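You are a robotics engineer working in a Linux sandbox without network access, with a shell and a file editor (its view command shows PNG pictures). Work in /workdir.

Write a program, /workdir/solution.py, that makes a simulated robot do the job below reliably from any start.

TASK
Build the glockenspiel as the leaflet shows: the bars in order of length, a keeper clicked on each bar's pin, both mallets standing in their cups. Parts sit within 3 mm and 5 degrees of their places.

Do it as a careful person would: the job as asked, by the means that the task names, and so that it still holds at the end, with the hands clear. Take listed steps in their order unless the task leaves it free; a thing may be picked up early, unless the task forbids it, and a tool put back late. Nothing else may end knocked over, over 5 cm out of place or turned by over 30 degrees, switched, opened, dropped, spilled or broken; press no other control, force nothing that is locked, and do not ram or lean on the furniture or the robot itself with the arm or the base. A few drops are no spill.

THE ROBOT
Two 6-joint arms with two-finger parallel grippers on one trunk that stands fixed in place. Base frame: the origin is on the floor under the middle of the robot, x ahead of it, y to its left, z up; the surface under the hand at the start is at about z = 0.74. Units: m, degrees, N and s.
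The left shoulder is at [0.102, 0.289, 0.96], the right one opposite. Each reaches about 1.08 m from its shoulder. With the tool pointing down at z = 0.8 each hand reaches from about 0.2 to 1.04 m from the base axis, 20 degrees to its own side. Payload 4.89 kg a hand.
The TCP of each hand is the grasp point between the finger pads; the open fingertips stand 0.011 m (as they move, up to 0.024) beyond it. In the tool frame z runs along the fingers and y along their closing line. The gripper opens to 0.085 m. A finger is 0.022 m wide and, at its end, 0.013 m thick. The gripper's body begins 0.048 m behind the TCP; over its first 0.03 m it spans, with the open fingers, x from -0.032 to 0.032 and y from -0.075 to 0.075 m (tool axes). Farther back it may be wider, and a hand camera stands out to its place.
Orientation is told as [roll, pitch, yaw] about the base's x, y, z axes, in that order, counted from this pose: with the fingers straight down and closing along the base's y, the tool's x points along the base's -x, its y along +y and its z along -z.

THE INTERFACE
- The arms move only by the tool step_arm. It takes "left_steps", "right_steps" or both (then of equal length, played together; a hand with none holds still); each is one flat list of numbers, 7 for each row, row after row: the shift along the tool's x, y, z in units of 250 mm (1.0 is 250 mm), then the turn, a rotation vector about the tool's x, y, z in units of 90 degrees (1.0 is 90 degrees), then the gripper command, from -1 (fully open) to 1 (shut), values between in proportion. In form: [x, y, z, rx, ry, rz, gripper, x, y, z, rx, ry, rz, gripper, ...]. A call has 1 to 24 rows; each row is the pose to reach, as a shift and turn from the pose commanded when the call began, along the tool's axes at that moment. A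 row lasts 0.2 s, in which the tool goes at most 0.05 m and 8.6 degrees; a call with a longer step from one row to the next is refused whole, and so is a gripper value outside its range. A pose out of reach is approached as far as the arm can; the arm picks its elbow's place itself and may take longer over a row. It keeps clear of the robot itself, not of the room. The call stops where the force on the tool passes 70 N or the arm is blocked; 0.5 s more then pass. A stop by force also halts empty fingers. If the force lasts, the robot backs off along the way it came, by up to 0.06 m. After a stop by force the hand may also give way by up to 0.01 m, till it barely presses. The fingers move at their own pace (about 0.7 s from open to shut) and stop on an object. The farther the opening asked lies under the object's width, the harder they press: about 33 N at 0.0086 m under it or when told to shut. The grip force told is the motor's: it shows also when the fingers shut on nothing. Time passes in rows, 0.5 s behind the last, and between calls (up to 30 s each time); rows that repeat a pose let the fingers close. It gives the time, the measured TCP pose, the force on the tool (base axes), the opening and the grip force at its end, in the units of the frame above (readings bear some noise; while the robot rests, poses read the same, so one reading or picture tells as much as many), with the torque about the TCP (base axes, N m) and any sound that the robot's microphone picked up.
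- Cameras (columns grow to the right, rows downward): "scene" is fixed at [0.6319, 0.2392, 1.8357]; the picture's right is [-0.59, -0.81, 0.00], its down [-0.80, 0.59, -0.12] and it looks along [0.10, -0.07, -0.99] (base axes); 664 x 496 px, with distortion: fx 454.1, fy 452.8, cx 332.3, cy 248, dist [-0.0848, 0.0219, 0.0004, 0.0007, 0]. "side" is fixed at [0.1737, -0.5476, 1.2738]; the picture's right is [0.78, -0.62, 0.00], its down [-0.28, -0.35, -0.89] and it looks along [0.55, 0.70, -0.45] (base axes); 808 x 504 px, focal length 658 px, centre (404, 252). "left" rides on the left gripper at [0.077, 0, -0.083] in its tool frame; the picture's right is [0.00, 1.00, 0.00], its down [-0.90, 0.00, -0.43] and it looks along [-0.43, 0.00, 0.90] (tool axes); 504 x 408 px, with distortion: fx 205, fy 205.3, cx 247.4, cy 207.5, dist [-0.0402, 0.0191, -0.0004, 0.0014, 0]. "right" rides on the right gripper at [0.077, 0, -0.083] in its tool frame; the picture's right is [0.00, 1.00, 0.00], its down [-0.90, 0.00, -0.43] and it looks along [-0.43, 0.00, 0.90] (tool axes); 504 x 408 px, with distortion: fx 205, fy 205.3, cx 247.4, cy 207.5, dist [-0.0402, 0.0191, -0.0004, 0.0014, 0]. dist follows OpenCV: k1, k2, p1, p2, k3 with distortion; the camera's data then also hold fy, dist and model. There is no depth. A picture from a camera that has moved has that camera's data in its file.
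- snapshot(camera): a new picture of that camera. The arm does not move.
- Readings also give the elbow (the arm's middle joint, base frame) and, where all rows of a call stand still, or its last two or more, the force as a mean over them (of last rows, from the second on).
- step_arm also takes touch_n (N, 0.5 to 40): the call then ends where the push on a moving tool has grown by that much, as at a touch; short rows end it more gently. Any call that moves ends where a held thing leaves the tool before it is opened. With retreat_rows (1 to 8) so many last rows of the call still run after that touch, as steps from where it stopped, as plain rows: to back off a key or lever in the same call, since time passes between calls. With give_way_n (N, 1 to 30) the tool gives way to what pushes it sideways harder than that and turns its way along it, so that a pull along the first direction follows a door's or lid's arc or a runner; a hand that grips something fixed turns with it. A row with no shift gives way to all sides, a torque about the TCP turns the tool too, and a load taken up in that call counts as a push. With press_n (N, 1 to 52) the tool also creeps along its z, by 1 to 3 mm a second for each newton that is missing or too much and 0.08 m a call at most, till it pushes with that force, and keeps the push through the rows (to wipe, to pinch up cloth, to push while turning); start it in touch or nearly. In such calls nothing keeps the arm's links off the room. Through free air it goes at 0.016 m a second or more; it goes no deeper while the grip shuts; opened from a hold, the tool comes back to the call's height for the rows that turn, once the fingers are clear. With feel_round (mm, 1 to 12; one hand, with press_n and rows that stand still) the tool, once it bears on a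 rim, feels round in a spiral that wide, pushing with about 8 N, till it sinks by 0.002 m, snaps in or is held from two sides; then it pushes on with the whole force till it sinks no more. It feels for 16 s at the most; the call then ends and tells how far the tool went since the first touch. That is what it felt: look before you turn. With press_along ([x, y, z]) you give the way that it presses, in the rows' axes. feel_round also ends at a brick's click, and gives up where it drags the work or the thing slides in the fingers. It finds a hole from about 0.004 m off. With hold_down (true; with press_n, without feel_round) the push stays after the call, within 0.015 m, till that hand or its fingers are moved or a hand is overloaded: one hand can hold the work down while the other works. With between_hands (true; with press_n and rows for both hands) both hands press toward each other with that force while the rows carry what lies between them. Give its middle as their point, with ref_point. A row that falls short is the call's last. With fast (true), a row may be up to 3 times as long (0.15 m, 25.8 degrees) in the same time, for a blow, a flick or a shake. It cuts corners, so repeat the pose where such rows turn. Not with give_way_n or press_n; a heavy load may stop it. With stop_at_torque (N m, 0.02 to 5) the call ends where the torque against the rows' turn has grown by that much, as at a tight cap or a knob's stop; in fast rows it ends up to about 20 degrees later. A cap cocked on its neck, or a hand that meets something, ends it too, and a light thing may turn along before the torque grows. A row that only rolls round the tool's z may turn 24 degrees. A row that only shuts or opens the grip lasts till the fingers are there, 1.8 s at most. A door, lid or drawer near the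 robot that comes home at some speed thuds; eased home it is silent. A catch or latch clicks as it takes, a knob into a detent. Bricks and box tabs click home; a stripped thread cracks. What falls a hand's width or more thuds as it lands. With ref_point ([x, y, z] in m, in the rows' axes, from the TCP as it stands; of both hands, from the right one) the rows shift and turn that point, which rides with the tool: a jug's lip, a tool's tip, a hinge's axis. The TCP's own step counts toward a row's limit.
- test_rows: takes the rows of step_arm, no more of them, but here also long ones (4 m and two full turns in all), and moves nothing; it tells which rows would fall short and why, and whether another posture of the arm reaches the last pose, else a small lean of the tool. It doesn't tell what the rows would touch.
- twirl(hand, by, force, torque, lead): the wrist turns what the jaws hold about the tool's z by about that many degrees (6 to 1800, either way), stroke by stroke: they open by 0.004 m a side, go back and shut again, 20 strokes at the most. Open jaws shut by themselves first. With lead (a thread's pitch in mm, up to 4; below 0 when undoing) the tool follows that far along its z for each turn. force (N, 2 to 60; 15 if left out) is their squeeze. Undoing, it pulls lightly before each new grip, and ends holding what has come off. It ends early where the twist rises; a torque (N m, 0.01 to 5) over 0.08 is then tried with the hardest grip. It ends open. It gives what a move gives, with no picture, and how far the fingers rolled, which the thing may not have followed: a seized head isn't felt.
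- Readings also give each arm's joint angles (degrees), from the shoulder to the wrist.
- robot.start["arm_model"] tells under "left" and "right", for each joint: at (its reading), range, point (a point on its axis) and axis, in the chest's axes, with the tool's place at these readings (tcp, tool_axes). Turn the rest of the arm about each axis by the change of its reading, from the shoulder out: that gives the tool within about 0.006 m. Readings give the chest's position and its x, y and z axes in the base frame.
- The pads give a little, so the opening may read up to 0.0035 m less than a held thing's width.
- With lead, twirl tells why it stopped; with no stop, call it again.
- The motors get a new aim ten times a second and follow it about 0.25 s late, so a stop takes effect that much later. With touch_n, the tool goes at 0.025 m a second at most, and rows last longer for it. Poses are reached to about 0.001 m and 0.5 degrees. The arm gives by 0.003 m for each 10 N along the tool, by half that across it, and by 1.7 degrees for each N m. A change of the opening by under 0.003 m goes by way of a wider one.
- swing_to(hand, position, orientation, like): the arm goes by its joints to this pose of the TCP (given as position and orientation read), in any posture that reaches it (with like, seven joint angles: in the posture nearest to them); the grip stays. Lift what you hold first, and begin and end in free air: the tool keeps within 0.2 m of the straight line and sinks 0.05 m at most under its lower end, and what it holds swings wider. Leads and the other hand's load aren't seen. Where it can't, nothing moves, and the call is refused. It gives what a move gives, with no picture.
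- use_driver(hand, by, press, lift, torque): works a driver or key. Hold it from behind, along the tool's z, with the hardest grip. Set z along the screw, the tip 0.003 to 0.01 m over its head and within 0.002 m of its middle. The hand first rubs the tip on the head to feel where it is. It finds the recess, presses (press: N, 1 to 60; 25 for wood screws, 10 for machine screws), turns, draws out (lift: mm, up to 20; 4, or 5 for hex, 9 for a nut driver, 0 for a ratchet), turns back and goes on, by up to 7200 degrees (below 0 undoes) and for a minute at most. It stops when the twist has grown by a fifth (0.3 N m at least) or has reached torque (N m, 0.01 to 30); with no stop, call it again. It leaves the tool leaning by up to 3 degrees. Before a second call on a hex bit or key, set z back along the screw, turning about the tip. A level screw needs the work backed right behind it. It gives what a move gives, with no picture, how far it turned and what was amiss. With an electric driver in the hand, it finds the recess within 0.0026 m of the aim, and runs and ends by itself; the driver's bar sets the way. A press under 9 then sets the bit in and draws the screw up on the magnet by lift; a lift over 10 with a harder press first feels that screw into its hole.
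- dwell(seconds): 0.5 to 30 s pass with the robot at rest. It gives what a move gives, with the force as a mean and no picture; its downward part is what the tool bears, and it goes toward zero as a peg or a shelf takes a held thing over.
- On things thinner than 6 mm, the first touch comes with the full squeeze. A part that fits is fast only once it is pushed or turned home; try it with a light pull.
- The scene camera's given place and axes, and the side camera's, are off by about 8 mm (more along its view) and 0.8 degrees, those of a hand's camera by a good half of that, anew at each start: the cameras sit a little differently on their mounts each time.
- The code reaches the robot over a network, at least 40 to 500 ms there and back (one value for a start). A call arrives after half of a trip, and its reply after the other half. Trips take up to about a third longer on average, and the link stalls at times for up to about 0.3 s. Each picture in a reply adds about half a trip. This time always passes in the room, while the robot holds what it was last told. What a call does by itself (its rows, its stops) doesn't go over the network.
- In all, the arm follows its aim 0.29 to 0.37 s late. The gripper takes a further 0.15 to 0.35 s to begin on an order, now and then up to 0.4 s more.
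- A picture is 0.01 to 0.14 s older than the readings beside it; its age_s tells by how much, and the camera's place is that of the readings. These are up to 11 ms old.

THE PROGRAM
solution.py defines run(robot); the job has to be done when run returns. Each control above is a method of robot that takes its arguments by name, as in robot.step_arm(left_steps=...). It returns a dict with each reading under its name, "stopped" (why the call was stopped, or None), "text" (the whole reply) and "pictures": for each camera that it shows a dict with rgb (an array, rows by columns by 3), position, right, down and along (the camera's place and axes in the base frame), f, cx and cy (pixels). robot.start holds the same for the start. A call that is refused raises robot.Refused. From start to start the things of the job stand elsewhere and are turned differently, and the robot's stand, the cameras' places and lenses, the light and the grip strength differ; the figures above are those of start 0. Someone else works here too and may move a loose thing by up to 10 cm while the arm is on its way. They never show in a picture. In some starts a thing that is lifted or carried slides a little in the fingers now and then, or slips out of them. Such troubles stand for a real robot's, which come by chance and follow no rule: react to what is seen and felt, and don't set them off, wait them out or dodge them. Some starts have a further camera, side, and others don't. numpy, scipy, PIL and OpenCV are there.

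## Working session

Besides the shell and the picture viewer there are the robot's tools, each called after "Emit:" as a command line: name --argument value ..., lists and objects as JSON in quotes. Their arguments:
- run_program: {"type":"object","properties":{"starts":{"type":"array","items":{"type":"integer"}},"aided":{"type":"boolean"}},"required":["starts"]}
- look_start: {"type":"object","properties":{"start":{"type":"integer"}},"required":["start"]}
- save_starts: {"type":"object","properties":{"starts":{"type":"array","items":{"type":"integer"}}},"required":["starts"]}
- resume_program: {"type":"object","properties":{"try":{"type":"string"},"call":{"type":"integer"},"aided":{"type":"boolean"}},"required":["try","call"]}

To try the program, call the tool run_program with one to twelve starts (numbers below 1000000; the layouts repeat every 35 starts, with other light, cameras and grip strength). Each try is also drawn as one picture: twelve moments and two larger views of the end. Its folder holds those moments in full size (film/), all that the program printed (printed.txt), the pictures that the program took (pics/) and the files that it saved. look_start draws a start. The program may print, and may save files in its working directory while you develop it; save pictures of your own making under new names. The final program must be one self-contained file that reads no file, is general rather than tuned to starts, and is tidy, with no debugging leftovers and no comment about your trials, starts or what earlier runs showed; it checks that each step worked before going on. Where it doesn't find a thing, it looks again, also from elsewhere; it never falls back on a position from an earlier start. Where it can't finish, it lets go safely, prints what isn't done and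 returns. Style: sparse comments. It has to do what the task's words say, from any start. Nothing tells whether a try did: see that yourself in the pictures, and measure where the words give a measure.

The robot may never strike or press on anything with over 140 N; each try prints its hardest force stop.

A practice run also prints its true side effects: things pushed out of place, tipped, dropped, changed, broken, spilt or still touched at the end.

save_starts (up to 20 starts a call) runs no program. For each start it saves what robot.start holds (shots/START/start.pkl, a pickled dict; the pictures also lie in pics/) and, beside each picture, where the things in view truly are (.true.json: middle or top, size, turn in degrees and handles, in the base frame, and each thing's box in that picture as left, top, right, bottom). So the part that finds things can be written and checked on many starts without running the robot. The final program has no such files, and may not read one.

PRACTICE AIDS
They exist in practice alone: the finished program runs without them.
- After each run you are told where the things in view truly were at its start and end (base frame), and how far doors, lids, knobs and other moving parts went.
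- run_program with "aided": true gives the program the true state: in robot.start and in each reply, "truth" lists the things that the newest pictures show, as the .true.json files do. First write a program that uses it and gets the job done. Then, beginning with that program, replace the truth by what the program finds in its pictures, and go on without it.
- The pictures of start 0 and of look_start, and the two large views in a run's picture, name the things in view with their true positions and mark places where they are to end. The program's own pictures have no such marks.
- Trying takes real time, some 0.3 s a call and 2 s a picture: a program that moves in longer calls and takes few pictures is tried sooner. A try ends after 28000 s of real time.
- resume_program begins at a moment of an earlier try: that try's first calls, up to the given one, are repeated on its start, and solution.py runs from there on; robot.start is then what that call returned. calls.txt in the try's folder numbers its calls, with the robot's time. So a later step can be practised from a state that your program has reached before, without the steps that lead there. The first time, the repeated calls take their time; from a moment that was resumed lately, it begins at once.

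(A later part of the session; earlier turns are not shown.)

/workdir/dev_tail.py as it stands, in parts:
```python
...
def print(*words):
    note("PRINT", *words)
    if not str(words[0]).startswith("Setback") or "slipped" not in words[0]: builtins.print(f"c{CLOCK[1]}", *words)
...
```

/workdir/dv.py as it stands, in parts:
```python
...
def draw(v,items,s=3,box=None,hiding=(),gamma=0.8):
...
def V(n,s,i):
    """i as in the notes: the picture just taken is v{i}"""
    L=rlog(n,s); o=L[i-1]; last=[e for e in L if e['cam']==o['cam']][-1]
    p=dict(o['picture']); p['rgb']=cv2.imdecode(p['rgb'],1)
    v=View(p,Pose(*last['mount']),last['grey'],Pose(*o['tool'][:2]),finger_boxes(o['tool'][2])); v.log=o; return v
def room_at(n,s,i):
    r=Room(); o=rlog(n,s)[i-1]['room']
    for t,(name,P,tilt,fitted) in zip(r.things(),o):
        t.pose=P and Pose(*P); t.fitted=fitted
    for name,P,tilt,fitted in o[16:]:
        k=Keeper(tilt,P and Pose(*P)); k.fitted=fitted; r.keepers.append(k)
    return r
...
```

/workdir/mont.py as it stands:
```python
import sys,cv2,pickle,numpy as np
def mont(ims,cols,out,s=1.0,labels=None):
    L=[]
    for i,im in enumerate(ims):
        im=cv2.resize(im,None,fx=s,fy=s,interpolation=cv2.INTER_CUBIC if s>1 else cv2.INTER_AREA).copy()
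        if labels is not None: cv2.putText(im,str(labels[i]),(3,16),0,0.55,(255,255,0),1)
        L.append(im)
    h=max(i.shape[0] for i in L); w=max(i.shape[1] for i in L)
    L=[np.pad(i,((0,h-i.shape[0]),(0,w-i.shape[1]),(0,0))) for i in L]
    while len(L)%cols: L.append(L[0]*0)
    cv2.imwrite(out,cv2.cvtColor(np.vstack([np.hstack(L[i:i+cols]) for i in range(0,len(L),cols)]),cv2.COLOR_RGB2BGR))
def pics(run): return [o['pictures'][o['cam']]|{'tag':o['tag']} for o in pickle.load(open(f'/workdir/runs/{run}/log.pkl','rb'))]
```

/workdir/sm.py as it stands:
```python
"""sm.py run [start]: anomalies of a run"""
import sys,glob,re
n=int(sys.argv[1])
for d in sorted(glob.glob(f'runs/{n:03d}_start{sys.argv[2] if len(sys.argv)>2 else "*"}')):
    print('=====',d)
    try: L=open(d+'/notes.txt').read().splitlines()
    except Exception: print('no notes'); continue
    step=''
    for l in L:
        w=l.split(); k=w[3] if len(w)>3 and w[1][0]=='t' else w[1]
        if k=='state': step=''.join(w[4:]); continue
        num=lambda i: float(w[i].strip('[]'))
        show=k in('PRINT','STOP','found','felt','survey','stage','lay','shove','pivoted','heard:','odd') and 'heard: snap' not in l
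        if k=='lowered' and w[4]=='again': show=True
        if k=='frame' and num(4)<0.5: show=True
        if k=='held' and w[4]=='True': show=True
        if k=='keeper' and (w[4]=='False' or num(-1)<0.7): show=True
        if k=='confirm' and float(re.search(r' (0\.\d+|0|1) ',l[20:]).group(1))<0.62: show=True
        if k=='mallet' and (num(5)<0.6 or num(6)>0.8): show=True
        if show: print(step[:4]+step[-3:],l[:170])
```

```bash
cd /workdir && python3 sm.py 32 33 | cut -c1-200
```

```text
===== runs/032_start33
 c37 t84 v17 survey [] 8
moun[1] c64 t147 v22 lowered again 0.0009354 [ 0.  -0.3  0. ]
lay_[1] c94 STOP stopped in row 9 (left hand): the held thing left the tool; the commanded pose is now the 
lay_[1] c94 t200 v29 PRINT Setback: the orange bar slipped out.
lay_[1] c100 t213 v32 found orange bar 0 <[710.2 111.1 764. ] [  2.8   1.  -22.5]> 0.922 [0.7407 nan 0 nan]
lay_[1] c100 t213 v32 lay out orange bar left 36.68 <[642.4 106.2 779.8] [2.8 1.  1.5]v> <[826.9 165.3 777.4] [90.  0.  0.]v> 1
lay_[1] c107 t228 v33 PRINT Setback: the fingers missed the orange bar.
lay_[1] c137 t291 v47 found orange bar 1 <[603.4 433.7 743.8] [-90.   0.   0.]v> 0.4937 [0 nan 0 nan]
lay_[1] c137 t291 v47 PRINT Setback: no hand gets at the orange bar.
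lay_[1] c167 t351 v61 found orange bar 1 <[602.1 425.5 754. ] [90.   0.1 36.8]v> 0.4987 [0 nan 0 nan]
lay_[1] c167 t351 v61 lay out orange bar left 29.83 <[584.2 431.3 776.7] [-100.   -11.3   42.2]v> <[837.5 269.3 791.5] [-83.5 -13.6 -25.8]v> 1
lay_[1] c175 t370 v62 PRINT Setback: the fingers missed the orange bar.
lay_[1] c223 t466 v84 found orange bar 2 <[600.7 104.6 747.2] [-90.    0.1 -33.4]v> 0.5348 [0 nan 0 nan]
lay_[1] c223 t466 v84 PRINT Setback: no hand gets at the orange bar.
lay_[1] c253 t532 v98 found orange bar 1 <[710.1 112.6 765. ] [  3.1   0.  -90. ]> 0.7128 [0 0 0.4074 0]
lay_[1] c253 t532 v98 lay out orange bar left 11.68 <[710.3 109.7 791.8] [3.1 0.  0. ]v> <[872.9 225.6 789.3] [-45.   0.  25.]v> 1
lay_[1] c269 t565 v102 found orange bar 0 <[874.6 227.5 758. ] [-44.7   0.    0. ]> 0.9766 [0.7037 nan 0 nan]
lay_[2] c289 STOP stopped in row 24 (left hand): the held thing left the tool; the commanded pose is now the
lay_[2] c289 t606 v106 PRINT Setback: the yellow bar slipped out.
lay_[2] c295 t620 v109 found yellow bar 0 <[704.6 357.2 812.2] [ 0.1 -8.6 14.6]> 0.9841 [0.4568 nan 0 nan]
lay_[3] c317 STOP stopped in row 9 (left hand): the held thing left the tool; the commanded pose is now the 
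lay_[3] c317 t656 v113 PRINT Setback: the green bar slipped out.
lay_[3] c329 t682 v119 found green bar 0 <[710.3  58.7 767. ] [0.3 0.  0. ]> 0.9773 [0.5926 nan 0 nan]
clic[0] c407 t815 v138 keeper False <[891.6 144.9 758. ] [0. 0. 0.]> [[0.02 90 -134] [0.02 90 45] [0.01 90 135] [0.01 90 -46]] 0.01788
clic[5] c497 t996 v160 PRINT Setback: no hand gets at a keeper.
clic[6] c517 t1044 v166 PRINT Setback: no hand gets at a keeper.
clic[6] c521 t1060 v168 PRINT Setback: no hand gets at a keeper.
clic[6] c525 t1070 v170 PRINT Setback: no hand gets at a keeper.
clic[7] c593 t1227 v194 keeper False <[744.5 214.4 763.6] [0. 0. 0.]> [[0.2 90 -178] [0.16 135 -131] [0.15 45 137] [0.13 135 -44]] 0.2931
clic[7] c598 t1241 v196 keeper False <[760.3 242.8 763.6] [0. 0. 0.]> [[0.17 90 176] [0.15 90 -5] [0.15 90 88] [0.12 90 -50]] 0.1857
clic[7] c602 t1252 v198 keeper False <[651.7 242.5 763.6] [0. 0. 0.]> [[0.15 90 91] [0.13 90 -173] [0.12 90 132] [0.11 90 0]] 0.1833
clic[7] c606 t1261 v200 keeper False <[641.9 436.8 785. ] [0. 0. 0.]> [[0.45 90 84] [0.42 90 -1] [0.37 135 -87] [0.34 90 -97]] 0.6534
clic[7] c610 t1271 v202 keeper False <[775.4 485.4 773.8] [0. 0. 0.]> [[0.27 90 86] [0.21 90 175] [0.21 90 -6] [0.2 90 -42]] 0.3758
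clic[7] c632 t1315 v212 keeper False <[692.7 209.7 763.6] [0. 0. 0.]> [[0.16 90 -89] [0.14 90 89] [0.09 90 -2] [0.07 90 -177]] 0.1747
clic[7] c637 t1328 v214 keeper False <[655.5 209.5 763.6] [0. 0. 0.]> [[0.2 90 -90] [0.17 90 136] [0.17 90 -177] [0.14 45 133]] 0.2591
clic[7] c641 t1338 v216 stage left 51.01 <[919.5 526.7 769.1] [-90.  20.   0.]v> <[822.9 173.6 782.7] [0. 0. 0.]v>
clic[7] c655 t1373 v219 stage left 17.92 <[823.9 173.2 780.3] [  0. -10.   0.]v> <[880.9 191.6 775.1] [90. 61. -0.]v>
clic[7] c662 STOP stopped in row 20 (left hand): the held thing left the tool; the commanded pose is now the
clic[7] c662 t1394 v220 PRINT Setback: the keeper slipped out.
clic[7] c684 t1446 v230 stage left 18.51 <[854.2 161.1 780.3] [ 45. -10.   0.]v> <[880.9 191.6 775.1] [90. 61. -0.]v>
stan[0] c729 t1547 v239 lowered again 0.0043 [1.4 0.1 0.4]
stan[0] c730 t1553 v239 felt 0.0043 [0.63 0.73 3.3 ] stopped in row 2 (right hand): it sank and bears again, or is held from two sides; the commanded pose is now the measured one
stan[0] c731 t1554 v239 PRINT Setback: the mallet does not go on.
stan[0] c736 t1562 v240 lowered again 0.004103 [-0.6  0.8  1.1]
stan[0] c737 t1580 v240 felt 0.003503 [-5.12 -2.48  2.5 ] None
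stan[0] c738 t1581 v240 PRINT Setback: the mallet does not go on.
stan[0] c748 t1608 v242 mallet 0 0.3134 2.468 [ 3.75 -1.83  0.18]
stan[0] c754 t1620 v245 found mallet 0 <[809.  219.9 758.7] [-89.6  -1.1   0.6]> 0.9023 
stan[0] c761 t1633 v246 PRINT Setback: the fingers missed the mallet.
stan[0] c765 t1642 v248 mallet 0 0.3062 2.736 [ 4.8   1.52 -0.33]
stan[0] c771 t1654 v251 found mallet 0 <[808.6 221.4 758. ] [-89.3  -1.3  -0. ]> 0.8793 
stan[0] c778 t1668 v252 PRINT Setback: the fingers missed the mallet.
stan[0] c782 t1677 v254 mallet 0 0.3058 2.85 [ 3.83  3.4  -0.34]
stan[0] c788 t1689 v257 found mallet 0 <[809.5 221.2 758. ] [-88.8  -1.3  -0. ]> 0.8835 
stan[0] c797 t1708 v259 frame 0.4467 437 [ 0.46 -1.34  0.26]
stan[0] c798 STOP stopped in row 5 (left hand): the held thing left the tool; the commanded pose is now the 
stan[0] c798 t1710 v259 PRINT Setback: the mallet slipped out.
stan[0] c802 t1718 v261 mallet 0 0.2982 3.138 [ 4.25 -3.27  0.27]
stan[0] c814 t1744 v267 found mallet 0 <[785.1 194.8 758.5] [13.1 -1.1 -0.4]> 0.7883 
stan[0] c814 t1744 v267 lay out mallet left 6.376 <[886.9 218.6 783. ] [13.1 -1.1 -0.4]v> <[880.9 263.6 784.4] [90.  0.  0.]v> 1
stan[0] c821 t1758 v268 PRINT Setback: the fingers missed the mallet.
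stan[0] c825 t1765 v270 mallet 0 0.3214 2.84 [ 5.25  0.18 -0.19]
stan[0] c831 t1777 v273 found mallet 0 <[785.5 196.  758. ] [13.2 -1.3  0.2]> 0.7523 
stan[0] c831 t1777 v273 lay out mallet left 9.702 <[871.2 215.9 782.4] [13.2 -1.3  0.2]v> <[880.9 247.1 784.4] [90.  0.  0.]v> 1
stan[0] c838 t1790 v274 PRINT Setback: the fingers missed the mallet.
stan[0] c842 t1798 v276 mallet 0 0.2985 2.663 [ 4.9   0.79 -0.08]
stan[0] c848 t1810 v279 found mallet 0 <[789.3 190.4 759.1] [11.6  1.1  0. ]> 0.8417 
stan[0] c848 t1810 v279 lay out mallet left 9.697 <[908.7 214.9 779.3] [11.6  1.1  0. ]v> <[880.9 280.1 784.4] [90.  0.  0.]v> 1
stan[0] c855 t1823 v280 PRINT Setback: the fingers missed the mallet.
stan[0] c859 t1831 v282 mallet 0 0.2832 2.732 [ 4.9   0.2  -0.44]
stan[0] c865 t1843 v285 found mallet 0 <[791.8 179.9 759.2] [13.3  1.2 -0.2]> 0.8215 
stan[0] c865 t1843 v285 lay out mallet left 6.516 <[894.4 204.2 779.3] [13.3  1.2 -0.2]v> <[880.9 263.6 784.4] [-90.   0.   0.]v> 1
stan[0] c881 t1874 v289 found mallet 0 <[881.  368.6 758.2] [-89.8  -1.2   0.1]> 0.867 
stan[0] c891 t1898 v291 frame 0.4497 433 [ 0.36 -1.13  0.14]
stan[0] c892 STOP stopped in row 5 (left hand): the held thing left the tool; the commanded pose is now the 
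stan[0] c892 t1901 v291 PRINT Setback: the mallet slipped out.
stan[0] c896 t1909 v293 mallet 0 0.2961 3.404 [1.56 6.03 0.69]
stan[0] c908 t1936 v299 found mallet 0 <[806.8 154.8 759. ] [22.7  1.1  0.2]> 0.8755 
stan[0] c908 t1936 v299 lay out mallet left 6.584 <[904.1 195.5 779.3] [22.7  1.1  0.2]v> <[880.9 263.6 784.4] [90.  0.  0.]v> 1
stan[0] c915 t1949 v300 PRINT Setback: the fingers missed the mallet.
stan[0] c919 t1957 v302 mallet 0 0.298 2.946 [ 4.67 -2.18  0.11]
stan[0] c925 t1968 v305 found mallet 0 <[812.7 141.9 759.2] [25.3  1.3  0.2]> 0.8794 
stan[0] c925 t1968 v305 lay out mallet left 10.01 <[893.2 179.8 779.6] [25.3  1.3  0.2]v> <[880.9 280.1 784.4] [-90.   0.   0.]v> 1
stan[0] c941 t2000 v309 found mallet 0 <[881.5 366.7 758. ] [-89.9  -1.5  -0. ]> 0.8979 
stan[0] c951 t2024 v311 frame 0.4764 426 [ 0.54 -1.27  0.56]
stan[0] c952 STOP stopped in row 5 (left hand): the held thing left the tool; the commanded pose is now the 
stan[0] c952 t2026 v311 PRINT Setback: the mallet slipped out.
stan[0] c956 t2034 v313 mallet 0 0.3121 2.626 [ 4.65 -0.02 -0.28]
stan[0] c968 t2058 v319 found mallet 0 <[791.9  97.2 759.1] [13.1  1.1  0.1]> 0.8211 
stan[0] c968 t2058 v319 lay out mallet left 6.454 <[894.6 121.1 779.5] [13.1  1.1  0.1]v> <[808.9 113.6 784.4] [90.  0.  0.]v> 1
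stan[0] c975 t2072 v320 PRINT Setback: the fingers missed the mallet.
stan[1] c988 t2101 v322 lowered again 0.001869 [-2.8  0.3  1.8]
inspt[] c998 t2123 v325 PRINT Not done: stand mallet 1 in its cup.
```

View /workdir/runs/032_start33/film.png

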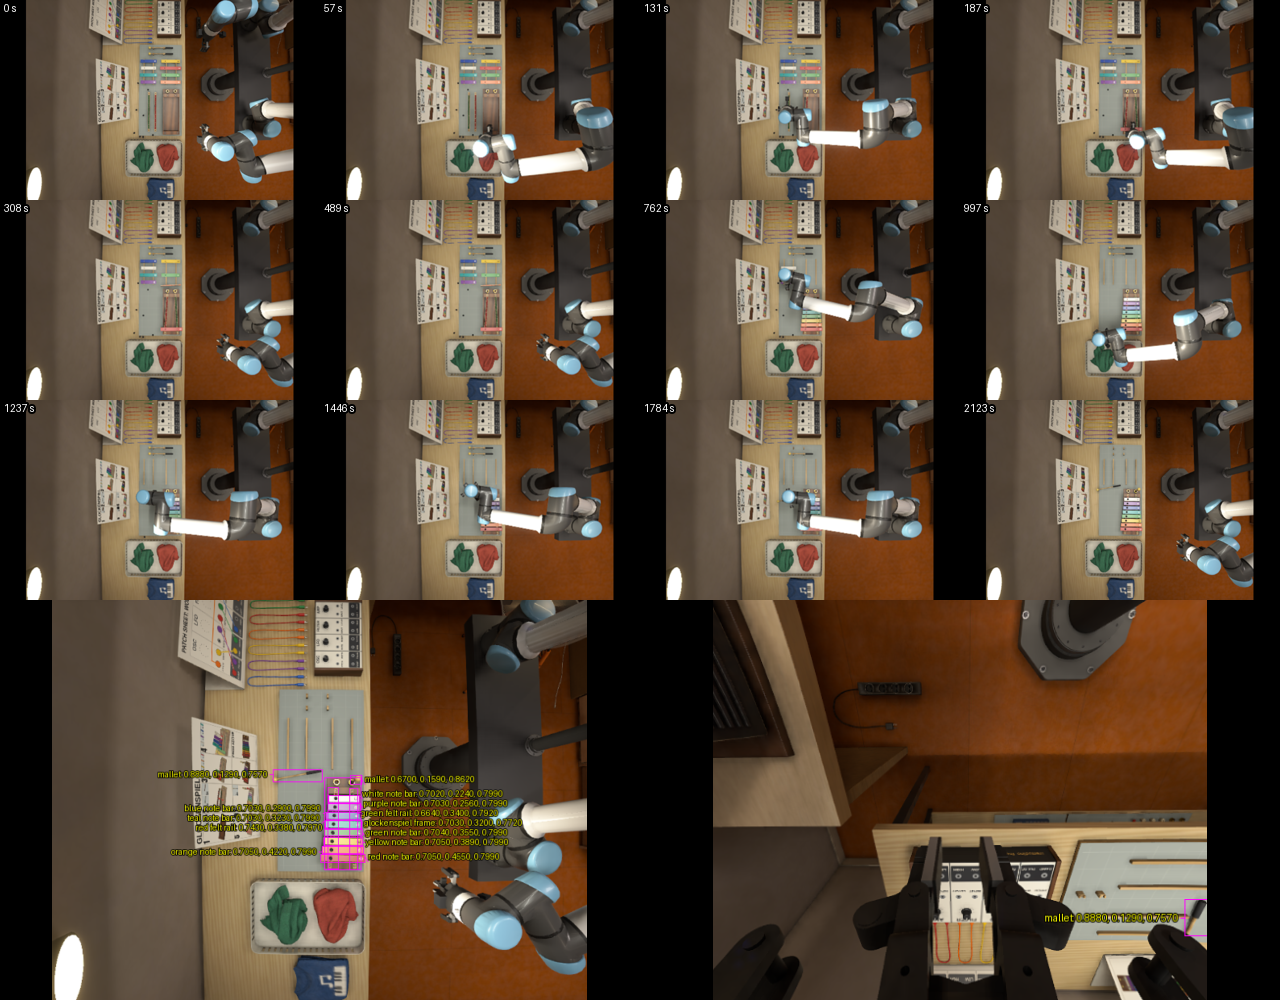

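```bash
cd /workdir && awk '{c=substr($1,2)+0} c>=712 && c<=900' runs/032_start33/notes.txt | cut -c1-230; grep -n "^76[01]\b\|^79[78]\b\|^82[01]\b" runs/032_start33/calls.txt | cut -c1-200; head -c 600 runs/032_start33/calls.txt
```

```text
c715 t1518 v237 frame 0.8761 1495 [-0.07 -0.49  0.15]
c715 t1518 v237 pinned 0 [0.32 0.25]
c715 t1518 v237 pinned 1 [0.31]
c715 t1518 v237 pinned 2 [0.29]
c715 t1518 v237 pinned 3 [0.4  0.35]
c715 t1518 v237 pinned 4 [0.38 0.39]
c715 t1518 v237 pinned 5 [0.32 0.37]
c715 t1518 v237 pinned 6 [0.32 0.36]
c715 t1518 v237 pinned 7 [0.25 0.2 ]
c715 t1518 v237 state stand_mallet [0]
c715 t1518 v237 plan mallet right 12.03 <[55.7  0.  13.7] [ 0. 38.  0.]v>
c718 t1526 v238 pre mallet 0.8769 <[-0.7  0.   0. ] [-0.1  0.   0. ]>
c721 t1531 v238 took 0.0121 <[ 1.2  0.  -0.6] [0. 0. 0.]>
c725 t1539 v239 held False [[0.7105 0.5462 35 [-0.03  0.16  0.03] [-0.   -0.01 -0.04]] [0.8444 0.5629 36 [1.88 0.17 0.6 ] [ 0.    0.23 -0.08]]]
c725 t1539 v239 frame 0.7315 373 [-0.41  1.36  0.2 ]
c727 t1542 v239 steady [-0.07 -0.37 30.8 ]
c728 t1545 v239 lowered 0.0043 [0.3 0.5 0.9]
c729 t1547 v239 lowered again 0.0043 [1.4 0.1 0.4]
c730 t1553 v239 felt 0.0043 [0.63 0.73 3.3 ] stopped in row 2 (right hand): it sank and bears again, or is held from two sides; the commanded pose is now the measured one
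c731 t1554 v239 PRINT Setback: the mallet does not go on.
c731 t1554 v239 state stand_mallet [0]
c733 t1556 v240 held False [[0.7631 0.5801 35 [ 0.07 -0.11  0.03] [ 0.   -0.01 -0.04]] [0.848 0.6036 37 [ 2.05 -0.13  1.  ] [ 0.01  0.02 -0.02]]]
c733 t1556 v240 frame 0.7189 362 [ 0.28  0.19 -0.08]
c734 t1557 v240 steady [ 0.38  0.42 30.4 ]
c735 t1559 v240 lowered 0.0282 [ 0.   0.4 -0.6]
c736 t1562 v240 lowered again 0.004103 [-0.6  0.8  1.1]
c737 t1580 v240 felt 0.003503 [-5.12 -2.48  2.5 ] None
c738 t1581 v240 PRINT Setback: the mallet does not go on.
c741 t1592 v240 set down [ 0.28  0.34 -0.3 ] [0.1 0.3 1.2]
c743 t1595 v240 state stand_mallet [0]
c748 t1608 v242 mallet 0 0.3134 2.468 [ 3.75 -1.83  0.18]
c754 t1620 v245 found mallet 0 <[809.  219.9 758.7] [-89.6  -1.1   0.6]> 0.9023 
c754 t1620 v245 plan mallet left 8.367 <[69.2  0.  20.4] [ 0. 45.  0.]v>
c756 t1624 v246 pre mallet 0.8806 <[ 0.5 -0.  -0. ] [-0. -0. -0.]>
c761 t1633 v246 PRINT Setback: the fingers missed the mallet.
c761 t1633 v246 state stand_mallet [0]
c765 t1642 v248 mallet 0 0.3062 2.736 [ 4.8   1.52 -0.33]
c771 t1654 v251 found mallet 0 <[808.6 221.4 758. ] [-89.3  -1.3  -0. ]> 0.8793 
c771 t1654 v251 plan mallet left 19.49 <[83.3  0.  17. ] [ 0. 60.  0.]v>
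c773 t1659 v252 pre mallet 0.8657 <[ 0.4  0.2 -0. ] [ 0. -0.  0.]>
c778 t1668 v252 PRINT Setback: the fingers missed the mallet.
c778 t1668 v252 state stand_mallet [0]
c782 t1677 v254 mallet 0 0.3058 2.85 [ 3.83  3.4  -0.34]
c788 t1689 v257 found mallet 0 <[809.5 221.2 758. ] [-88.8  -1.3  -0. ]> 0.8835 
c788 t1689 v257 plan mallet left 23.37 <[69.2  0.  20.4] [ 0. 45.  0.]v>
c790 t1694 v258 pre mallet 0.8923 <[ 0.1 -0.2 -0. ] [ 0.2 -0.   0. ]>
c793 t1699 v258 took 0.0117 <[-0.9  0.  -0.4] [ 0.  -0.1  0. ]>
c797 t1708 v259 held False [[0.7391 0.5377 43 [-1.15 -0.06 -0.02] [-0.01 -0.04  0.12]] [0.8222 0.5876 42 [-1.58 -0.11 -0.84] [-0.02  0.21  0.19]]]
c797 t1708 v259 frame 0.4467 437 [ 0.46 -1.34  0.26]
c798 STOP stopped in row 5 (left hand): the held thing left the tool; the commanded pose is now the 
c798 t1710 v259 PRINT Setback: the mallet slipped out.
c798 t1710 v259 state stand_mallet [0]
c802 t1718 v261 mallet 0 0.2982 3.138 [ 4.25 -3.27  0.27]
c814 t1744 v267 found mallet 0 <[785.1 194.8 758.5] [13.1 -1.1 -0.4]> 0.7883 
c814 t1744 v267 lay out mallet left 6.376 <[886.9 218.6 783. ] [13.1 -1.1 -0.4]v> <[880.9 263.6 784.4] [90.  0.  0.]v> 1
c816 t1749 v268 pre mallet 0.8826 <[ 0.2  0.  -0. ] [ 0. -0.  0.]>
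c821 t1758 v268 PRINT Setback: the fingers missed the mallet.
c821 t1758 v268 state stand_mallet [0]
c825 t1765 v270 mallet 0 0.3214 2.84 [ 5.25  0.18 -0.19]
c831 t1777 v273 found mallet 0 <[785.5 196.  758. ] [13.2 -1.3  0.2]> 0.7523 
c831 t1777 v273 lay out mallet left 9.702 <[871.2 215.9 782.4] [13.2 -1.3  0.2]v> <[880.9 247.1 784.4] [90.  0.  0.]v> 1
c833 t1782 v274 pre mallet 0.9158 <[ 0.1 -0.1 -0. ] [0.1 0.  0. ]>
c838 t1790 v274 PRINT Setback: the fingers missed the mallet.
c838 t1790 v274 state stand_mallet [0]
c842 t1798 v276 mallet 0 0.2985 2.663 [ 4.9   0.79 -0.08]
c848 t1810 v279 found mallet 0 <[789.3 190.4 759.1] [11.6  1.1  0. ]> 0.8417 
c848 t1810 v279 lay out mallet left 9.697 <[908.7 214.9 779.3] [11.6  1.1  0. ]v> <[880.9 280.1 784.4] [90.  0.  0.]v> 1
c850 t1815 v280 pre mallet 0.8388 <[-0.3 -0.1 -0. ] [ 0.1  0.  -0. ]>
c855 t1823 v280 PRINT Setback: the fingers missed the mallet.
c855 t1823 v280 state stand_mallet [0]
c859 t1831 v282 mallet 0 0.2832 2.732 [ 4.9   0.2  -0.44]
c865 t1843 v285 found mallet 0 <[791.8 179.9 759.2] [13.3  1.2 -0.2]> 0.8215 
c865 t1843 v285 lay out mallet left 6.516 <[894.4 204.2 779.3] [13.3  1.2 -0.2]v> <[880.9 263.6 784.4] [-90.   0.   0.]v> 1
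c867 t1848 v286 pre mallet 0.8341 <[1.1 0.2 0. ] [-0.  0.  0.]>
c870 t1853 v286 took 0.0069 <[-0.4  0.   0.4] [ 0.  -0.1  0. ]>
c873 t1860 v286 set down [ 0.24 -1.42 -0.07] [-0.2 -0.5  0.1]
c881 t1874 v289 found mallet 0 <[881.  368.6 758.2] [-89.8  -1.2   0.1]> 0.867 
c881 t1874 v289 plan mallet left 8.367 <[69.2  0.  20.4] [ 0. 45.  0.]v>
c884 t1883 v290 pre mallet 0.8923 <[ 0.4  0.4 -0. ] [-0.1 -0.  -0. ]>
c887 t1888 v290 took 0.0114 <[0.3 0.  0.5] [0.  0.2 0. ]>
c891 t1898 v291 held False [[0.8667 0.5872 42 [-1.02 -0.08 -0.02] [ 0.01 -0.03 -0.11]] [0.9318 0.6064 41 [-1.5  -0.06 -0.67] [ 0.02  0.48 -0.13]]]
c891 t1898 v291 frame 0.4497 433 [ 0.36 -1.13  0.14]
c892 STOP stopped in row 5 (left hand): the held thing left the tool; the commanded pose is now the 
c892 t1901 v291 PRINT Setback: the mallet slipped out.
c892 t1901 v291 state stand_mallet [0]
c896 t1909 v293 mallet 0 0.2961 3.404 [1.56 6.03 0.69]
760:760 1631.7 s step_arm
761:761 1633.3 s step_arm
797:797 1708.0 s snapshot
798:798 1710.0 s step_arm
820:820 1756.0 s step_arm
821:821 1757.7 s step_arm
1 1.9 s step_arm
2 4.2 s step_arm
3 4.4 s snapshot
4 6.9 s step_arm
5 7.1 s snapshot
6 10.0 s step_arm
7 10.2 s snapshot
8 12.7 s step_arm
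9 13.0 s snapshot
10 18.2 s step_arm
11 18.4 s snapshot
12 21.9 s step_arm
13 22.1 s snapshot
14 26.0 s step_arm
15 26.2 s snapshot
16 32.2 s step_arm
17 33.9 s step_arm
18 34.1 s snapshot
19 45.1 s step_arm
20 48.6 s step_arm
21 48.8 s snapshot
22 51.3 s step_arm
23 51.5 s snapshot
24 54.4 s step_arm
25 54.6 s snapshot
26 57.1 s step_arm
27 57.4 s snapshot
28 61.3 s step_arm
29 61.5 s snapshot
30 64.6 s step_arm
31 64.8 s snapshot
32 69.9 s step_arm
33 70.
```

```bash
cd /workdir && cat > t26.py <<'EOF'
from dv import *
ims=[]
for i in (246,259,268,274):
    v=V(32,33,i); r=room_at(32,33,i)
    items=[(m.shape,m.pose) for m in r.mallets if m.pose]+[(p.shape,p.pose) for p in [r.frame,*r.bars] if i==259]
    ims.append(draw(v,items,s=2)); print(i,v.tool,[ (t['name'],t.get('middle')) for t in (v.log['truth'] or []) if 'mallet' in t['name']])
mont(ims,2,'my/a.png',0.8)
EOF
python3 t26.py; sed -n '754,762p;788,794p;814,822p;865,871p' runs/032_start33/calls.txt
```

```text
246 <[810.1 150.3 811.7] [-89.3  43.8   0.7]> [('mallet', None), ('mallet', None)]
259 <[715.3 159.  867.6] [ -0.1 -45.    0. ]> [('mallet', None), ('mallet', None)]
268 <[886.9 218.8 812.3] [13.1 -1.2 -0.3]> [('mallet', None), ('mallet', None)]
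274 <[870.4 215.6 811.1] [13.1 -1.5  0. ]> [('mallet', None), ('mallet', None)]
754 1620.0 s snapshot
755 1624.5 s step_arm
756 1624.8 s snapshot
757 1626.2 s step_arm
758 1627.9 s step_arm
759 1629.6 s step_arm
760 1631.7 s step_arm
761 1633.3 s step_arm
762 1637.9 s step_arm
788 1689.0 s snapshot
789 1693.8 s step_arm
790 1694.0 s snapshot
791 1695.5 s step_arm
792 1697.1 s step_arm
793 1698.6 s step_arm
794 1700.0 s step_arm
814 1744.8 s snapshot
815 1749.1 s step_arm
816 1749.3 s snapshot
817 1750.8 s step_arm
818 1752.4 s step_arm
819 1754.1 s step_arm
820 1756.0 s step_arm
821 1757.7 s step_arm
822 1761.0 s step_arm
865 1843.1 s snapshot
866 1847.8 s step_arm
867 1848.0 s snapshot
868 1849.5 s step_arm
869 1851.2 s step_arm
870 1852.6 s step_arm
871 1854.1 s step_arm
```

View /workdir/my/a.png

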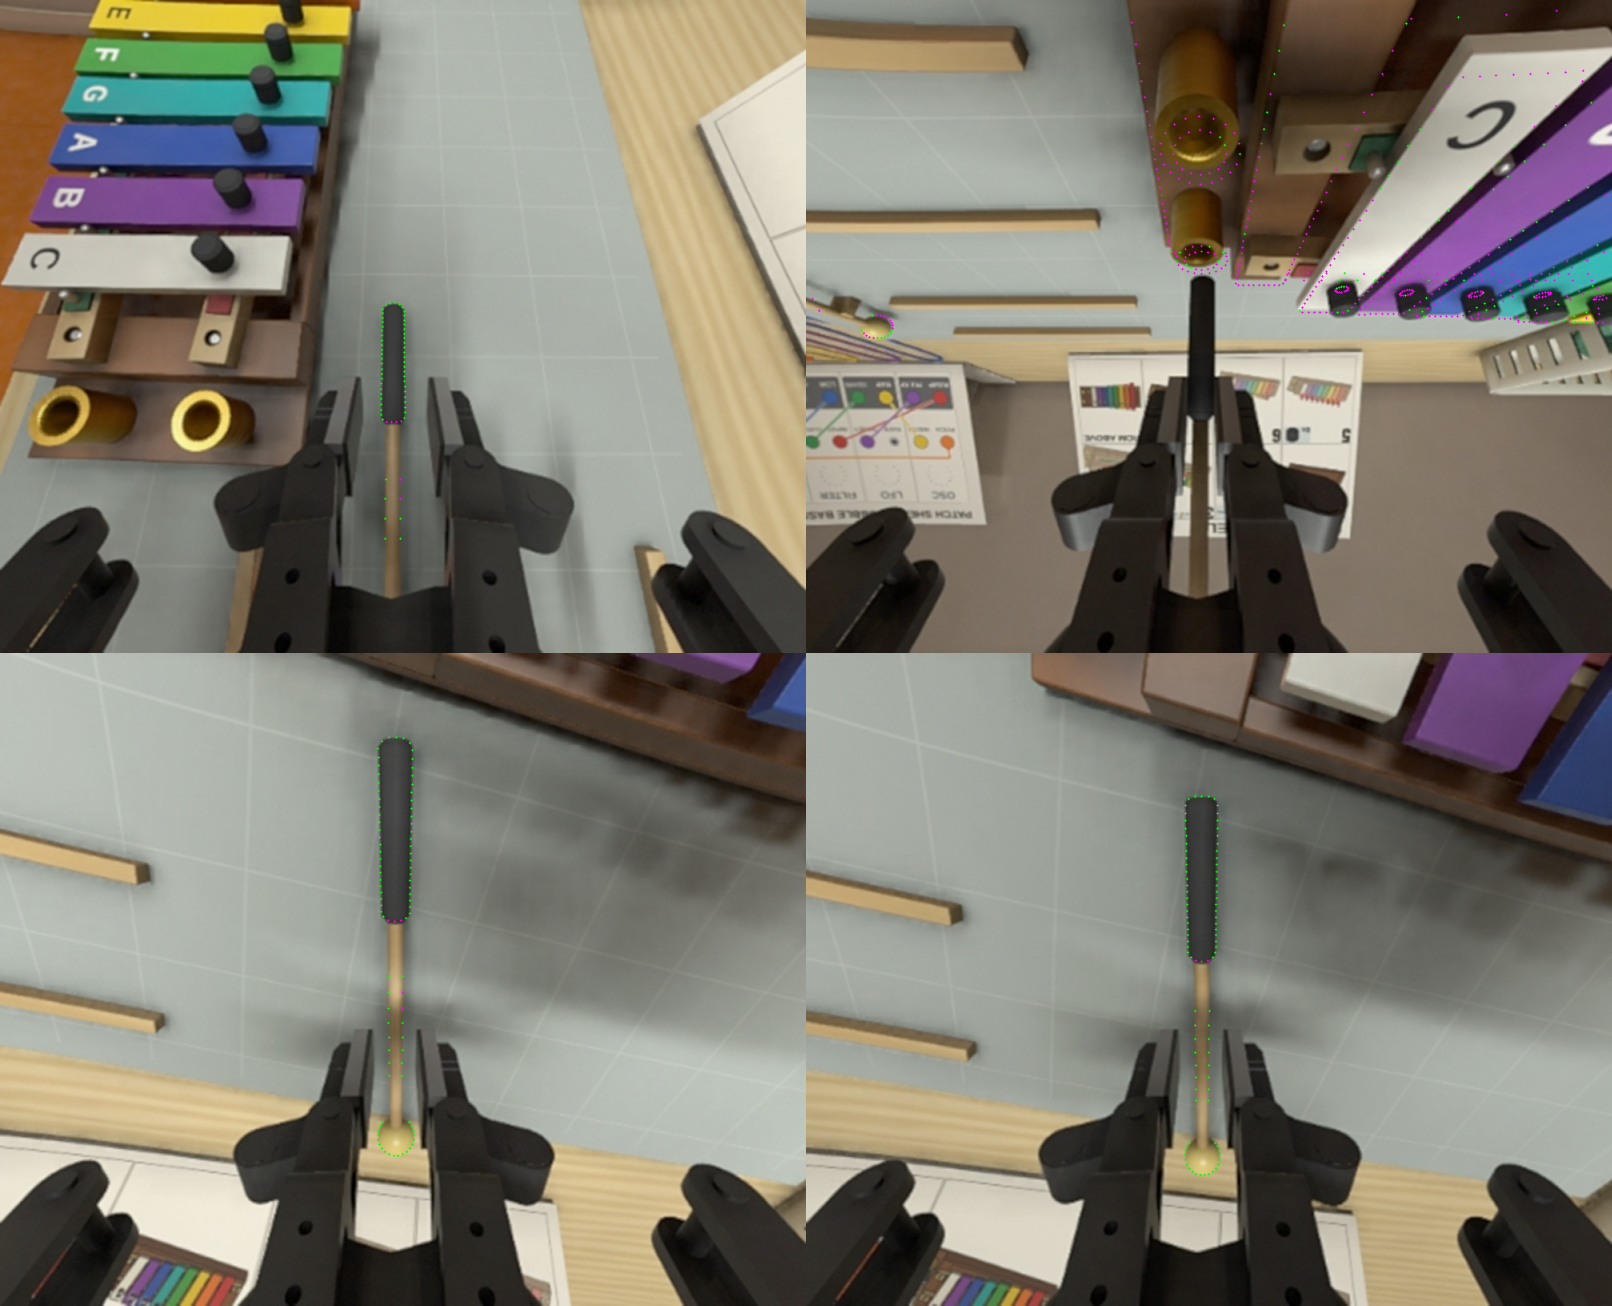

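```bash
cd /workdir && ls *.py *.sh && grep -l RESUME *.py && cat rs.py 2>/dev/null; cat mk.sh; grep -h "took\|steady\|lowered" runs/032_start33/notes.txt | head -60 | cut -c1-120
```

```text
cal0.py
crop.py
dev_tail.py
dev_util.py
dims.py
dv.py
e.py
e1.py
e2.py
e3.py
e4.py
e5.py
e5h.py
e6.py
e7.py
e8.py
e9.py
ed.py
explib.py
geo.py
mk.sh
mont.py
res.py
sm.py
solution.py
st.py
t.py
t1.py
t10.py
t11.py
t12.py
t13.py
t14.py
t15.py
t2.py
t20.py
t21.py
t22.py
t23.py
t24.py
t25.py
t26.py
t3.py
t4.py
t5.py
t6.py
t7.py
t8.py
t8b.py
t9.py
tab.py
x1.py
x2.py
x3.py
x4.py
x5.py
dev_tail.py
res.py
solution.py
#!/bin/bash
cd /workdir; cat src/[a-z]_*.py dev_tail.py $1 > solution.py; python3 -m py_compile solution.py
c42 t106 v18 took 0.016 <[-0.1  0.  -0.3] [ 0.  -0.2  0. ]>
c46 t112 v19 steady [ 0.19 -0.37 11.18]
c47 t114 v19 lowered 8.233e-05 [ 0.5 -0.3  1.4]
c56 t134 v21 took 0.0161 <[-0.7  0.   0.1] [0. 0. 0.]>
c62 t144 v22 steady [-0.92 -0.57 12.14]
c63 t145 v22 lowered 0.009435 [ 0.5  2.4 -1.1]
c64 t147 v22 lowered again 0.0009354 [ 0.  -0.3  0. ]
c77 t170 v26 took 0.0261 <[ 0.2  0.  -1.1] [0.  0.1 0. ]>
c83 t182 v27 steady [-0.11 -0.17 18.21]
c84 t184 v27 lowered -0.0002209 [-1.   0.6 -0.6]
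c92 t196 v29 took 0.0259 <[-0.   0.   0.1] [0.  0.1 0. ]>
c258 t542 v99 took 0.0059 <[-0.4  0.  -0.1] [0. 0. 0.]>
c274 t577 v103 took 0.0262 <[-0.4  0.   0.1] [ 0.  -0.1  0. ]>
c278 t584 v104 steady [ 0.16 -0.11 17.36]
c279 t586 v104 lowered -0.0004958 [ 0.2  0.5 -1.3]
c287 t599 v106 took 0.026 <[ 1.4  0.  -0.3] [0. 0. 0.]>
c300 t631 v110 took 0.0263 <[-0.2  0.  -0.5] [0. 0. 0.]>
c306 t638 v111 steady [ 0.53  0.61 16.63]
c307 t639 v111 lowered -0.0007013 [-0.9  0.2 -1.2]
c315 t652 v113 took 0.0261 <[0.  0.  0.4] [ 0.  -0.1  0. ]>
c334 t693 v120 took 0.026 <[-0.1  0.   0.1] [ 0.  -0.1  0. ]>
c339 t702 v121 steady [ 0.05 -0.4  17.38]
c340 t703 v121 lowered -0.0004677 [-0.1  0.9 -0.6]
c348 t716 v123 took 0.0258 <[0.  0.  0.2] [0.  0.2 0. ]>
c352 t724 v124 steady [ 0.26 -0.1  16.57]
c353 t726 v124 lowered -0.0001522 [ 0.5  0.2 -0.9]
c361 t739 v126 took 0.0262 <[-0.1  0.  -0.1] [ 0.  -0.1  0. ]>
c367 t750 v127 steady [ 0.75  0.65 17.43]
c368 t752 v127 lowered -0.0001678 [ 0.2 -0.4 -0.3]
c376 t764 v129 took 0.0258 <[0.4 0.  1.2] [ 0.  -0.2  0. ]>
c380 t771 v130 steady [-0.14  0.33 16.8 ]
c381 t773 v130 lowered 0.0002891 [ 0.1  0.6 -1. ]
c389 t785 v132 took 0.0263 <[-0.2  0.  -1.4] [0. 0. 0.]>
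c395 t795 v133 steady [ 0.86 -0.29 17.17]
c396 t797 v133 lowered -0.0001565 [0.9 0.3 0.1]
c416 t832 v141 took 0.0129 <[ 1.6 -0.  -0.6] [ 0. -0. -0.]>
c420 t841 v142 steady [-0.15 -0.24  8.37]
c421 t844 v142 lowered [ 0.25  0.06 -0.53] [0.4 0.5 0.2]
c432 t867 v145 took 0.0129 <[-0.7 -0.   0.2] [-0.   0.1 -0. ]>
c438 t878 v146 steady [0.24 0.21 7.93]
c439 t881 v146 lowered [ 0.04 -0.49 -0.67] [0.1 2.7 3.5]
c450 t903 v149 took 0.0125 <[ 0.9  0.  -0. ] [-0.  -0.3 -0. ]>
c455 t912 v150 steady [0.48 0.42 8.62]
c456 t914 v150 lowered [ 0.38  0.22 -1.88] [-2.2 -0.9  1.3]
c467 t937 v153 took 0.0126 <[-0.5 -0.  -0.7] [0. 0. 0.]>
c471 t946 v154 steady [-0.19 -0.21  9.52]
c472 t949 v154 lowered [-0.19  0.29 -1.18] [ 0.1  0.  -0.4]
c483 t969 v157 took 0.0132 <[-0.2 -0.  -0.2] [ 0.   0.1 -0. ]>
c490 t982 v158 steady [0.65 0.35 9.61]
c491 t985 v158 lowered [-0.55  0.15 -1.39] [-0.8 -0.4  3.8]
c506 t1021 v163 took 0.0127 <[-0.1  0.  -0.9] [-0.  -0.1  0. ]>
c510 t1030 v164 steady [-0.39  0.15  8.13]
c511 t1032 v164 lowered [ 0.11 -0.35 -0.77] [-2.6  3.8  4.7]
c560 t1159 v183 took 0.0126 <[-0.3 -0.  -0. ] [0. 0. 0.]>
c567 t1173 v184 steady [-0.47  0.55  8.75]
c568 t1176 v184 lowered [-0.97 -0.45 -0.95] [-1.1  1.4  4.7]
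c646 t1353 v217 took 0.013 <[ 1.2 -0.   0.5] [-0.  -0.1  0. ]>
c660 t1388 v220 took 0.0126 <[ 0.3 -0.  -0.9] [ 0.   0.1 -0. ]>
c689 t1464 v231 took 0.0123 <[-0.1 -0.  -0.8] [-0.   0.2  0. ]>
c703 t1495 v234 took 0.0126 <[ 0.4  0.  -0.1] [-0.   0.1 -0. ]>
```

```bash
cd /workdir && python3 sm.py 32 87 | cut -c1-200 | head -70; head -8 runs/032_start33/notes.txt | cut -c1-200
```

```text
===== runs/032_start87
 c37 t81 v17 survey [] 8
lay_[2] c106 t212 v33 held True [[0.3081 0.3096 63 [-0.13  0.06  0.01] [-0.   -0.01 -0.01]] [0.9531 0.8384 61 [0.22 0.36 2.89] [-0.02  0.09 -0.07]]]
lay_[4] c135 t260 v40 held True [[0.3349 0.3002 61 [-0.74  0.12 -0.06] [-0.   -0.03 -0.08]] [0.9524 0.8149 60 [ 0.08 -0.31  2.99] [ 0.02  0.08 -0.01]]]
lay_[5] c150 t284 v44 held True [[0.362 0.2387 59 [-0.81 -0.33 -0.04] [ 0.01 -0.04 -0.08]] [0.9531 0.8098 61 [-0.68 -0.04  3.75] [ 0.    0.19 -0.02]]]
clic[7] c308 t585 v84 PRINT Setback: no hand gets at a keeper.
clic[7] c313 t609 v86 PRINT Setback: no hand gets at a keeper.
clic[7] c336 t674 v96 PRINT Setback: no hand gets at a keeper.
clic[7] c358 t733 v106 keeper False <[706.7 158.  763.9] [0. 0. 0.]> [[0.19 135 2] [0.15 45 -89] [0 0 0] [0 90 0]] 0.4
clic[7] c363 t746 v108 keeper False <[698.1 145.7 763.9] [0. 0. 0.]> [[0.25 90 39] [0.24 90 -93] [0.19 90 -132] [0.15 90 87]] 0.265
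clic[7] c367 t756 v110 keeper False <[713.2 192.1 785.3] [0. 0. 0.]> [[0.38 90 -50] [0.35 90 45] [0.32 0 0] [0.32 90 175]] 0.4444
clic[7] c372 t772 v112 keeper False <[729.5 305.4 758. ] [0. 0. 0.]> [[0.41 90 -89] [0.35 90 2] [0.34 90 93] [0.32 0 0]] 0.5138
clic[7] c395 t821 v122 keeper False <[707.1  68.7 763.9] [0. 0. 0.]> [[0.41 90 -131] [0.38 90 47] [0.27 135 44] [0.24 90 90]] 0.4813
clic[7] c399 t830 v124 keeper False <[599.   69.1 763.9] [0. 0. 0.]> [[0.22 90 -86] [0.21 90 -177] [0.18 90 92] [0.17 90 139]] 0.2555
clic[7] c422 t879 v134 keeper False <[705.2  67.2 763.9] [0. 0. 0.]> [[0.17 90 -143] [0.17 90 -86] [0.16 90 6] [0.13 90 88]] 0.2244
clic[7] c427 t894 v136 keeper False <[725.8 303.2 758. ] [0. 0. 0.]> [[0.26 90 131] [0.19 90 -126] [0.19 90 45] [0.16 45 90]] 0.3571
clic[7] c433 t909 v138 PRINT Setback: no hand gets at a keeper.
clic[7] c456 t977 v148 keeper False <[ 530.  -338.8  746. ] [0. 0. 0.]> [[0.19 90 -92] [0.19 90 88] [0.16 90 0] [0.15 90 179]] 0.2244
clic[7] c478 t1019 v158 keeper False <[697.9 145.3 763.9] [0. 0. 0.]> [[0.3 90 87] [0.3 0 0] [0.29 90 -92] [0.28 90 -136]] 0.4487
clic[7] c482 t1026 v160 keeper False <[712.3 192.7 785.3] [0. 0. 0.]> [[0.51 90 51] [0.5 90 -96] [0.47 90 86] [0.46 90 176]] 0.5455
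clic[7] c487 t1039 v162 keeper False <[708.1  82.4 763.9] [0. 0. 0.]> [[0.31 90 5] [0.29 90 -80] [0.24 45 135] [0.23 90 -177]] 0.4003
clic[7] c492 t1052 v164 PRINT Setback: no hand gets at a keeper.
clic[7] c515 t1122 v174 keeper False <[711.6 153.  768.9] [0. 0. 0.]> [[0.18 90 -175] [0.16 90 48] [0.11 180 0] [0.1 135 -46]] 0.1818
clic[7] c519 t1131 v176 keeper False <[597.6 154.8 780.7] [0. 0. 0.]> [[0.13 90 6] [0.12 90 -89] [0.1 90 90] [0.09 0 0]] 0.1475
clic[7] c542 t1180 v186 keeper False <[711.9 157.5 778.9] [0. 0. 0.]> [[0.22 90 -5] [0.21 90 -91] [0.19 90 179] [0.18 135 133]] 0.2762
clic[7] c547 t1194 v188 keeper False <[727.3 304.8 758. ] [0. 0. 0.]> [[0.34 90 -90] [0.33 90 -40] [0.31 0 0] [0.3 90 44]] 0.4262
clic[7] c551 t1205 v190 keeper False <[598.   66.9 766.2] [0. 0. 0.]> [[0.1 0 0] [0.06 90 -87] [0.06 90 6] [0.06 90 -173]] 0.1101
clic[7] c574 t1255 v200 PRINT Setback: no hand gets at a keeper.
clic[7] c597 t1321 v210 keeper False <[709.1 119.9 763.9] [0. 0. 0.]> [[0.14 90 90] [0.11 90 -91] [0.11 90 -179] [0.08 180 0]] 0.1833
clic[7] c601 t1331 v212 keeper True <[711.7 191.1 785. ] [-0.4  0.   0. ]> [[0.51 45 0] [0.47 45 46] [0.47 135 -2] [0.45 0 0]] 0.6364
clic[7] c601 t1331 v212 PRINT Setback: no hand gets at a keeper.
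clic[7] c606 t1359 v214 keeper False <[708.8  82.3 763.9] [0. 0. 0.]> [[0.18 90 180] [0.18 90 1] [0.15 90 89] [0.14 90 134]] 0.2098
clic[7] c611 t1371 v216 keeper False <[705.8  66.9 763.9] [0. 0. 0.]> [[0.18 180 0] [0.17 90 -131] [0.16 90 138] [0.15 90 -88]] 0.2105
clic[7] c615 t1380 v218 keeper False <[597.5 158.5 778.4] [0. 0. 0.]> [[0.24 45 -2] [0.23 90 49] [0.23 90 -45] [0.22 90 87]] 0.4067
clic[7] c619 t1389 v220 keeper False <[711.7 191.1 785. ] [-0.4  0.   0. ]> [[0.29 180 0] [0.22 135 138] [0.17 0 0] [0.15 90 -1]] 0.375
clic[7] c641 t1432 v230 keeper False <[711.5 189.8 785.3] [0. 0. 0.]> [[0.31 90 138] [0.12 135 -135] [0.11 45 180] [0.1 90 -45]] 0.3351
clic[7] c646 t1443 v232 PRINT Setback: no hand gets at a keeper.
clic[7] c668 t1504 v242 keeper False <[708.  119.9 763.9] [0. 0. 0.]> [[0.19 90 96] [0.16 90 8] [0.13 90 179] [0.01 90 -135]] 0.1909
clic[7] c673 t1517 v244 keeper False <[705.3  66.5 763.9] [0. 0. 0.]> [[0.2 90 133] [0.17 90 -177] [0.15 90 -88] [0.14 90 45]] 0.2388
clic[7] c678 t1530 v246 keeper False <[726.  303.8 758. ] [0. 0. 0.]> [[0.35 90 -92] [0.32 90 88] [0.25 0 0] [0.25 90 -1]] 0.4213
clic[7] c719 t1611 v264 keeper False <[697.6 145.1 763.9] [0. 0. 0.]> [[0.21 90 -137] [0.19 90 45] [0.19 0 0] [0.19 90 87]] 0.2409
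clic[7] c723 t1618 v266 keeper False <[712.6 192.1 785.3] [0. 0. 0.]> [[0.42 90 132] [0.35 135 136] [0.34 135 -134] [0.34 135 180]] 0.625
clic[7] c727 t1627 v268 keeper False <[603.7  67.5 763.9] [0. 0. 0.]> [[0.09 90 2] [0.08 90 47] [0.08 90 177] [0.07 90 90]] 0.09254
clic[7] c733 t1642 v270 PRINT Setback: no hand gets at a keeper.
clic[7] c756 t1702 v280 keeper False <[711.5 153.2 772.6] [0. 0. 0.]> [[0.28 90 5] [0.16 180 0] [0.15 135 -43] [0.14 135 -78]] 0.3204
clic[7] c763 t1723 v282 keeper False <[ 805.9 -302.9  758. ] [0. 0. 0.]> [[0.33 90 -4] [0.29 90 -93] [0.28 90 177] [0.26 90 87]] 0.4652
clic[7] c786 t1772 v292 keeper False <[705.2  67.1 763.9] [0. 0. 0.]> [[0.19 135 -135] [0.17 90 90] [0.16 90 -47] [0.16 90 -133]] 0.3199
clic[7] c791 t1785 v294 keeper False <[726.5 304.9 758. ] [0. 0. 0.]> [[0.34 90 88] [0.32 90 -92] [0.31 90 -2] [0.29 90 176]] 0.4341
clic[7] c795 t1796 v296 keeper False <[598.   67.5 764.8] [0. 0. 0.]> [[0.12 90 7] [0.12 90 93] [0.11 90 174] [0.06 90 -88]] 0.1669
clic[7] c800 t1808 v298 PRINT Setback: no hand gets at a keeper.
clic[7] c841 t1905 v316 keeper False <[698.  145.3 763.9] [0. 0. 0.]> [[0.34 90 -134] [0.32 90 0] [0.29 90 -92] [0.27 90 47]] 0.3875
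clic[7] c845 t1911 v318 keeper True <[712.8 187.9 773.4] [-136.9    0.     0. ]> [[0.49 135 -137] [0.46 135 134] [0.43 90 177] [0.41 45 179]] 0.6667
clic[7] c845 t1911 v318 PRINT Setback: no hand gets at a keeper.
clic[7] c850 t1935 v320 keeper False <[709.1  82.1 763.9] [0. 0. 0.]> [[0.22 90 -46] [0.21 0 0] [0.2 90 -93] [0.2 135 87]] 0.2457
clic[7] c873 t1984 v330 keeper False <[711.5 153.1 773.1] [0. 0. 0.]> [[0.2 90 5] [0.19 45 95] [0.17 90 -138] [0.13 90 135]] 0.2436
clic[7] c877 t1994 v332 keeper False <[711.4 189.7 785. ] [0. 0. 0.]> [[0.51 90 178] [0.43 90 88] [0.39 90 -2] [0.38 90 -46]] 0.5669
clic[7] c882 t2006 v334 PRINT Setback: no hand gets at a keeper.
inspt[] c922 t2097 v343 PRINT Not done: click a keeper on the white bar.
c18 t34 v8 calibrated right [52 0.1455 [0. 0. 0. 0. 0. 0.]] [ 0.37 -0.85  0.52]
c35 t74 v16 calibrated left [44 0.1357 [0. 0. 0. 0. 0. 0.]] [ 0.53 -0.94 -1.  ]
c37 t84 v17 survey [] 8
c37 t84 v17 state mount_rail [0]
c37 t84 v17 plan red rail left 0 <[-41.4   0.   28.3] [ 0. 10.  0.]v>
c39 t100 v18 pre red rail 0.8657 <[0.5 0.2 0. ] [-0.  0.  0.]>
c42 t106 v18 took 0.016 <[-0.1  0.  -0.3] [ 0.  -0.2  0. ]>
c45 t110 v19 held False [[0.86 0.5746 101 [-0.08 -0.28  0.01] [0.   0.02 0.02]] [0.8596 0.6335 100 [-0.87 -0.28  2.21] [0.02 1.32 0.03]]]
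```

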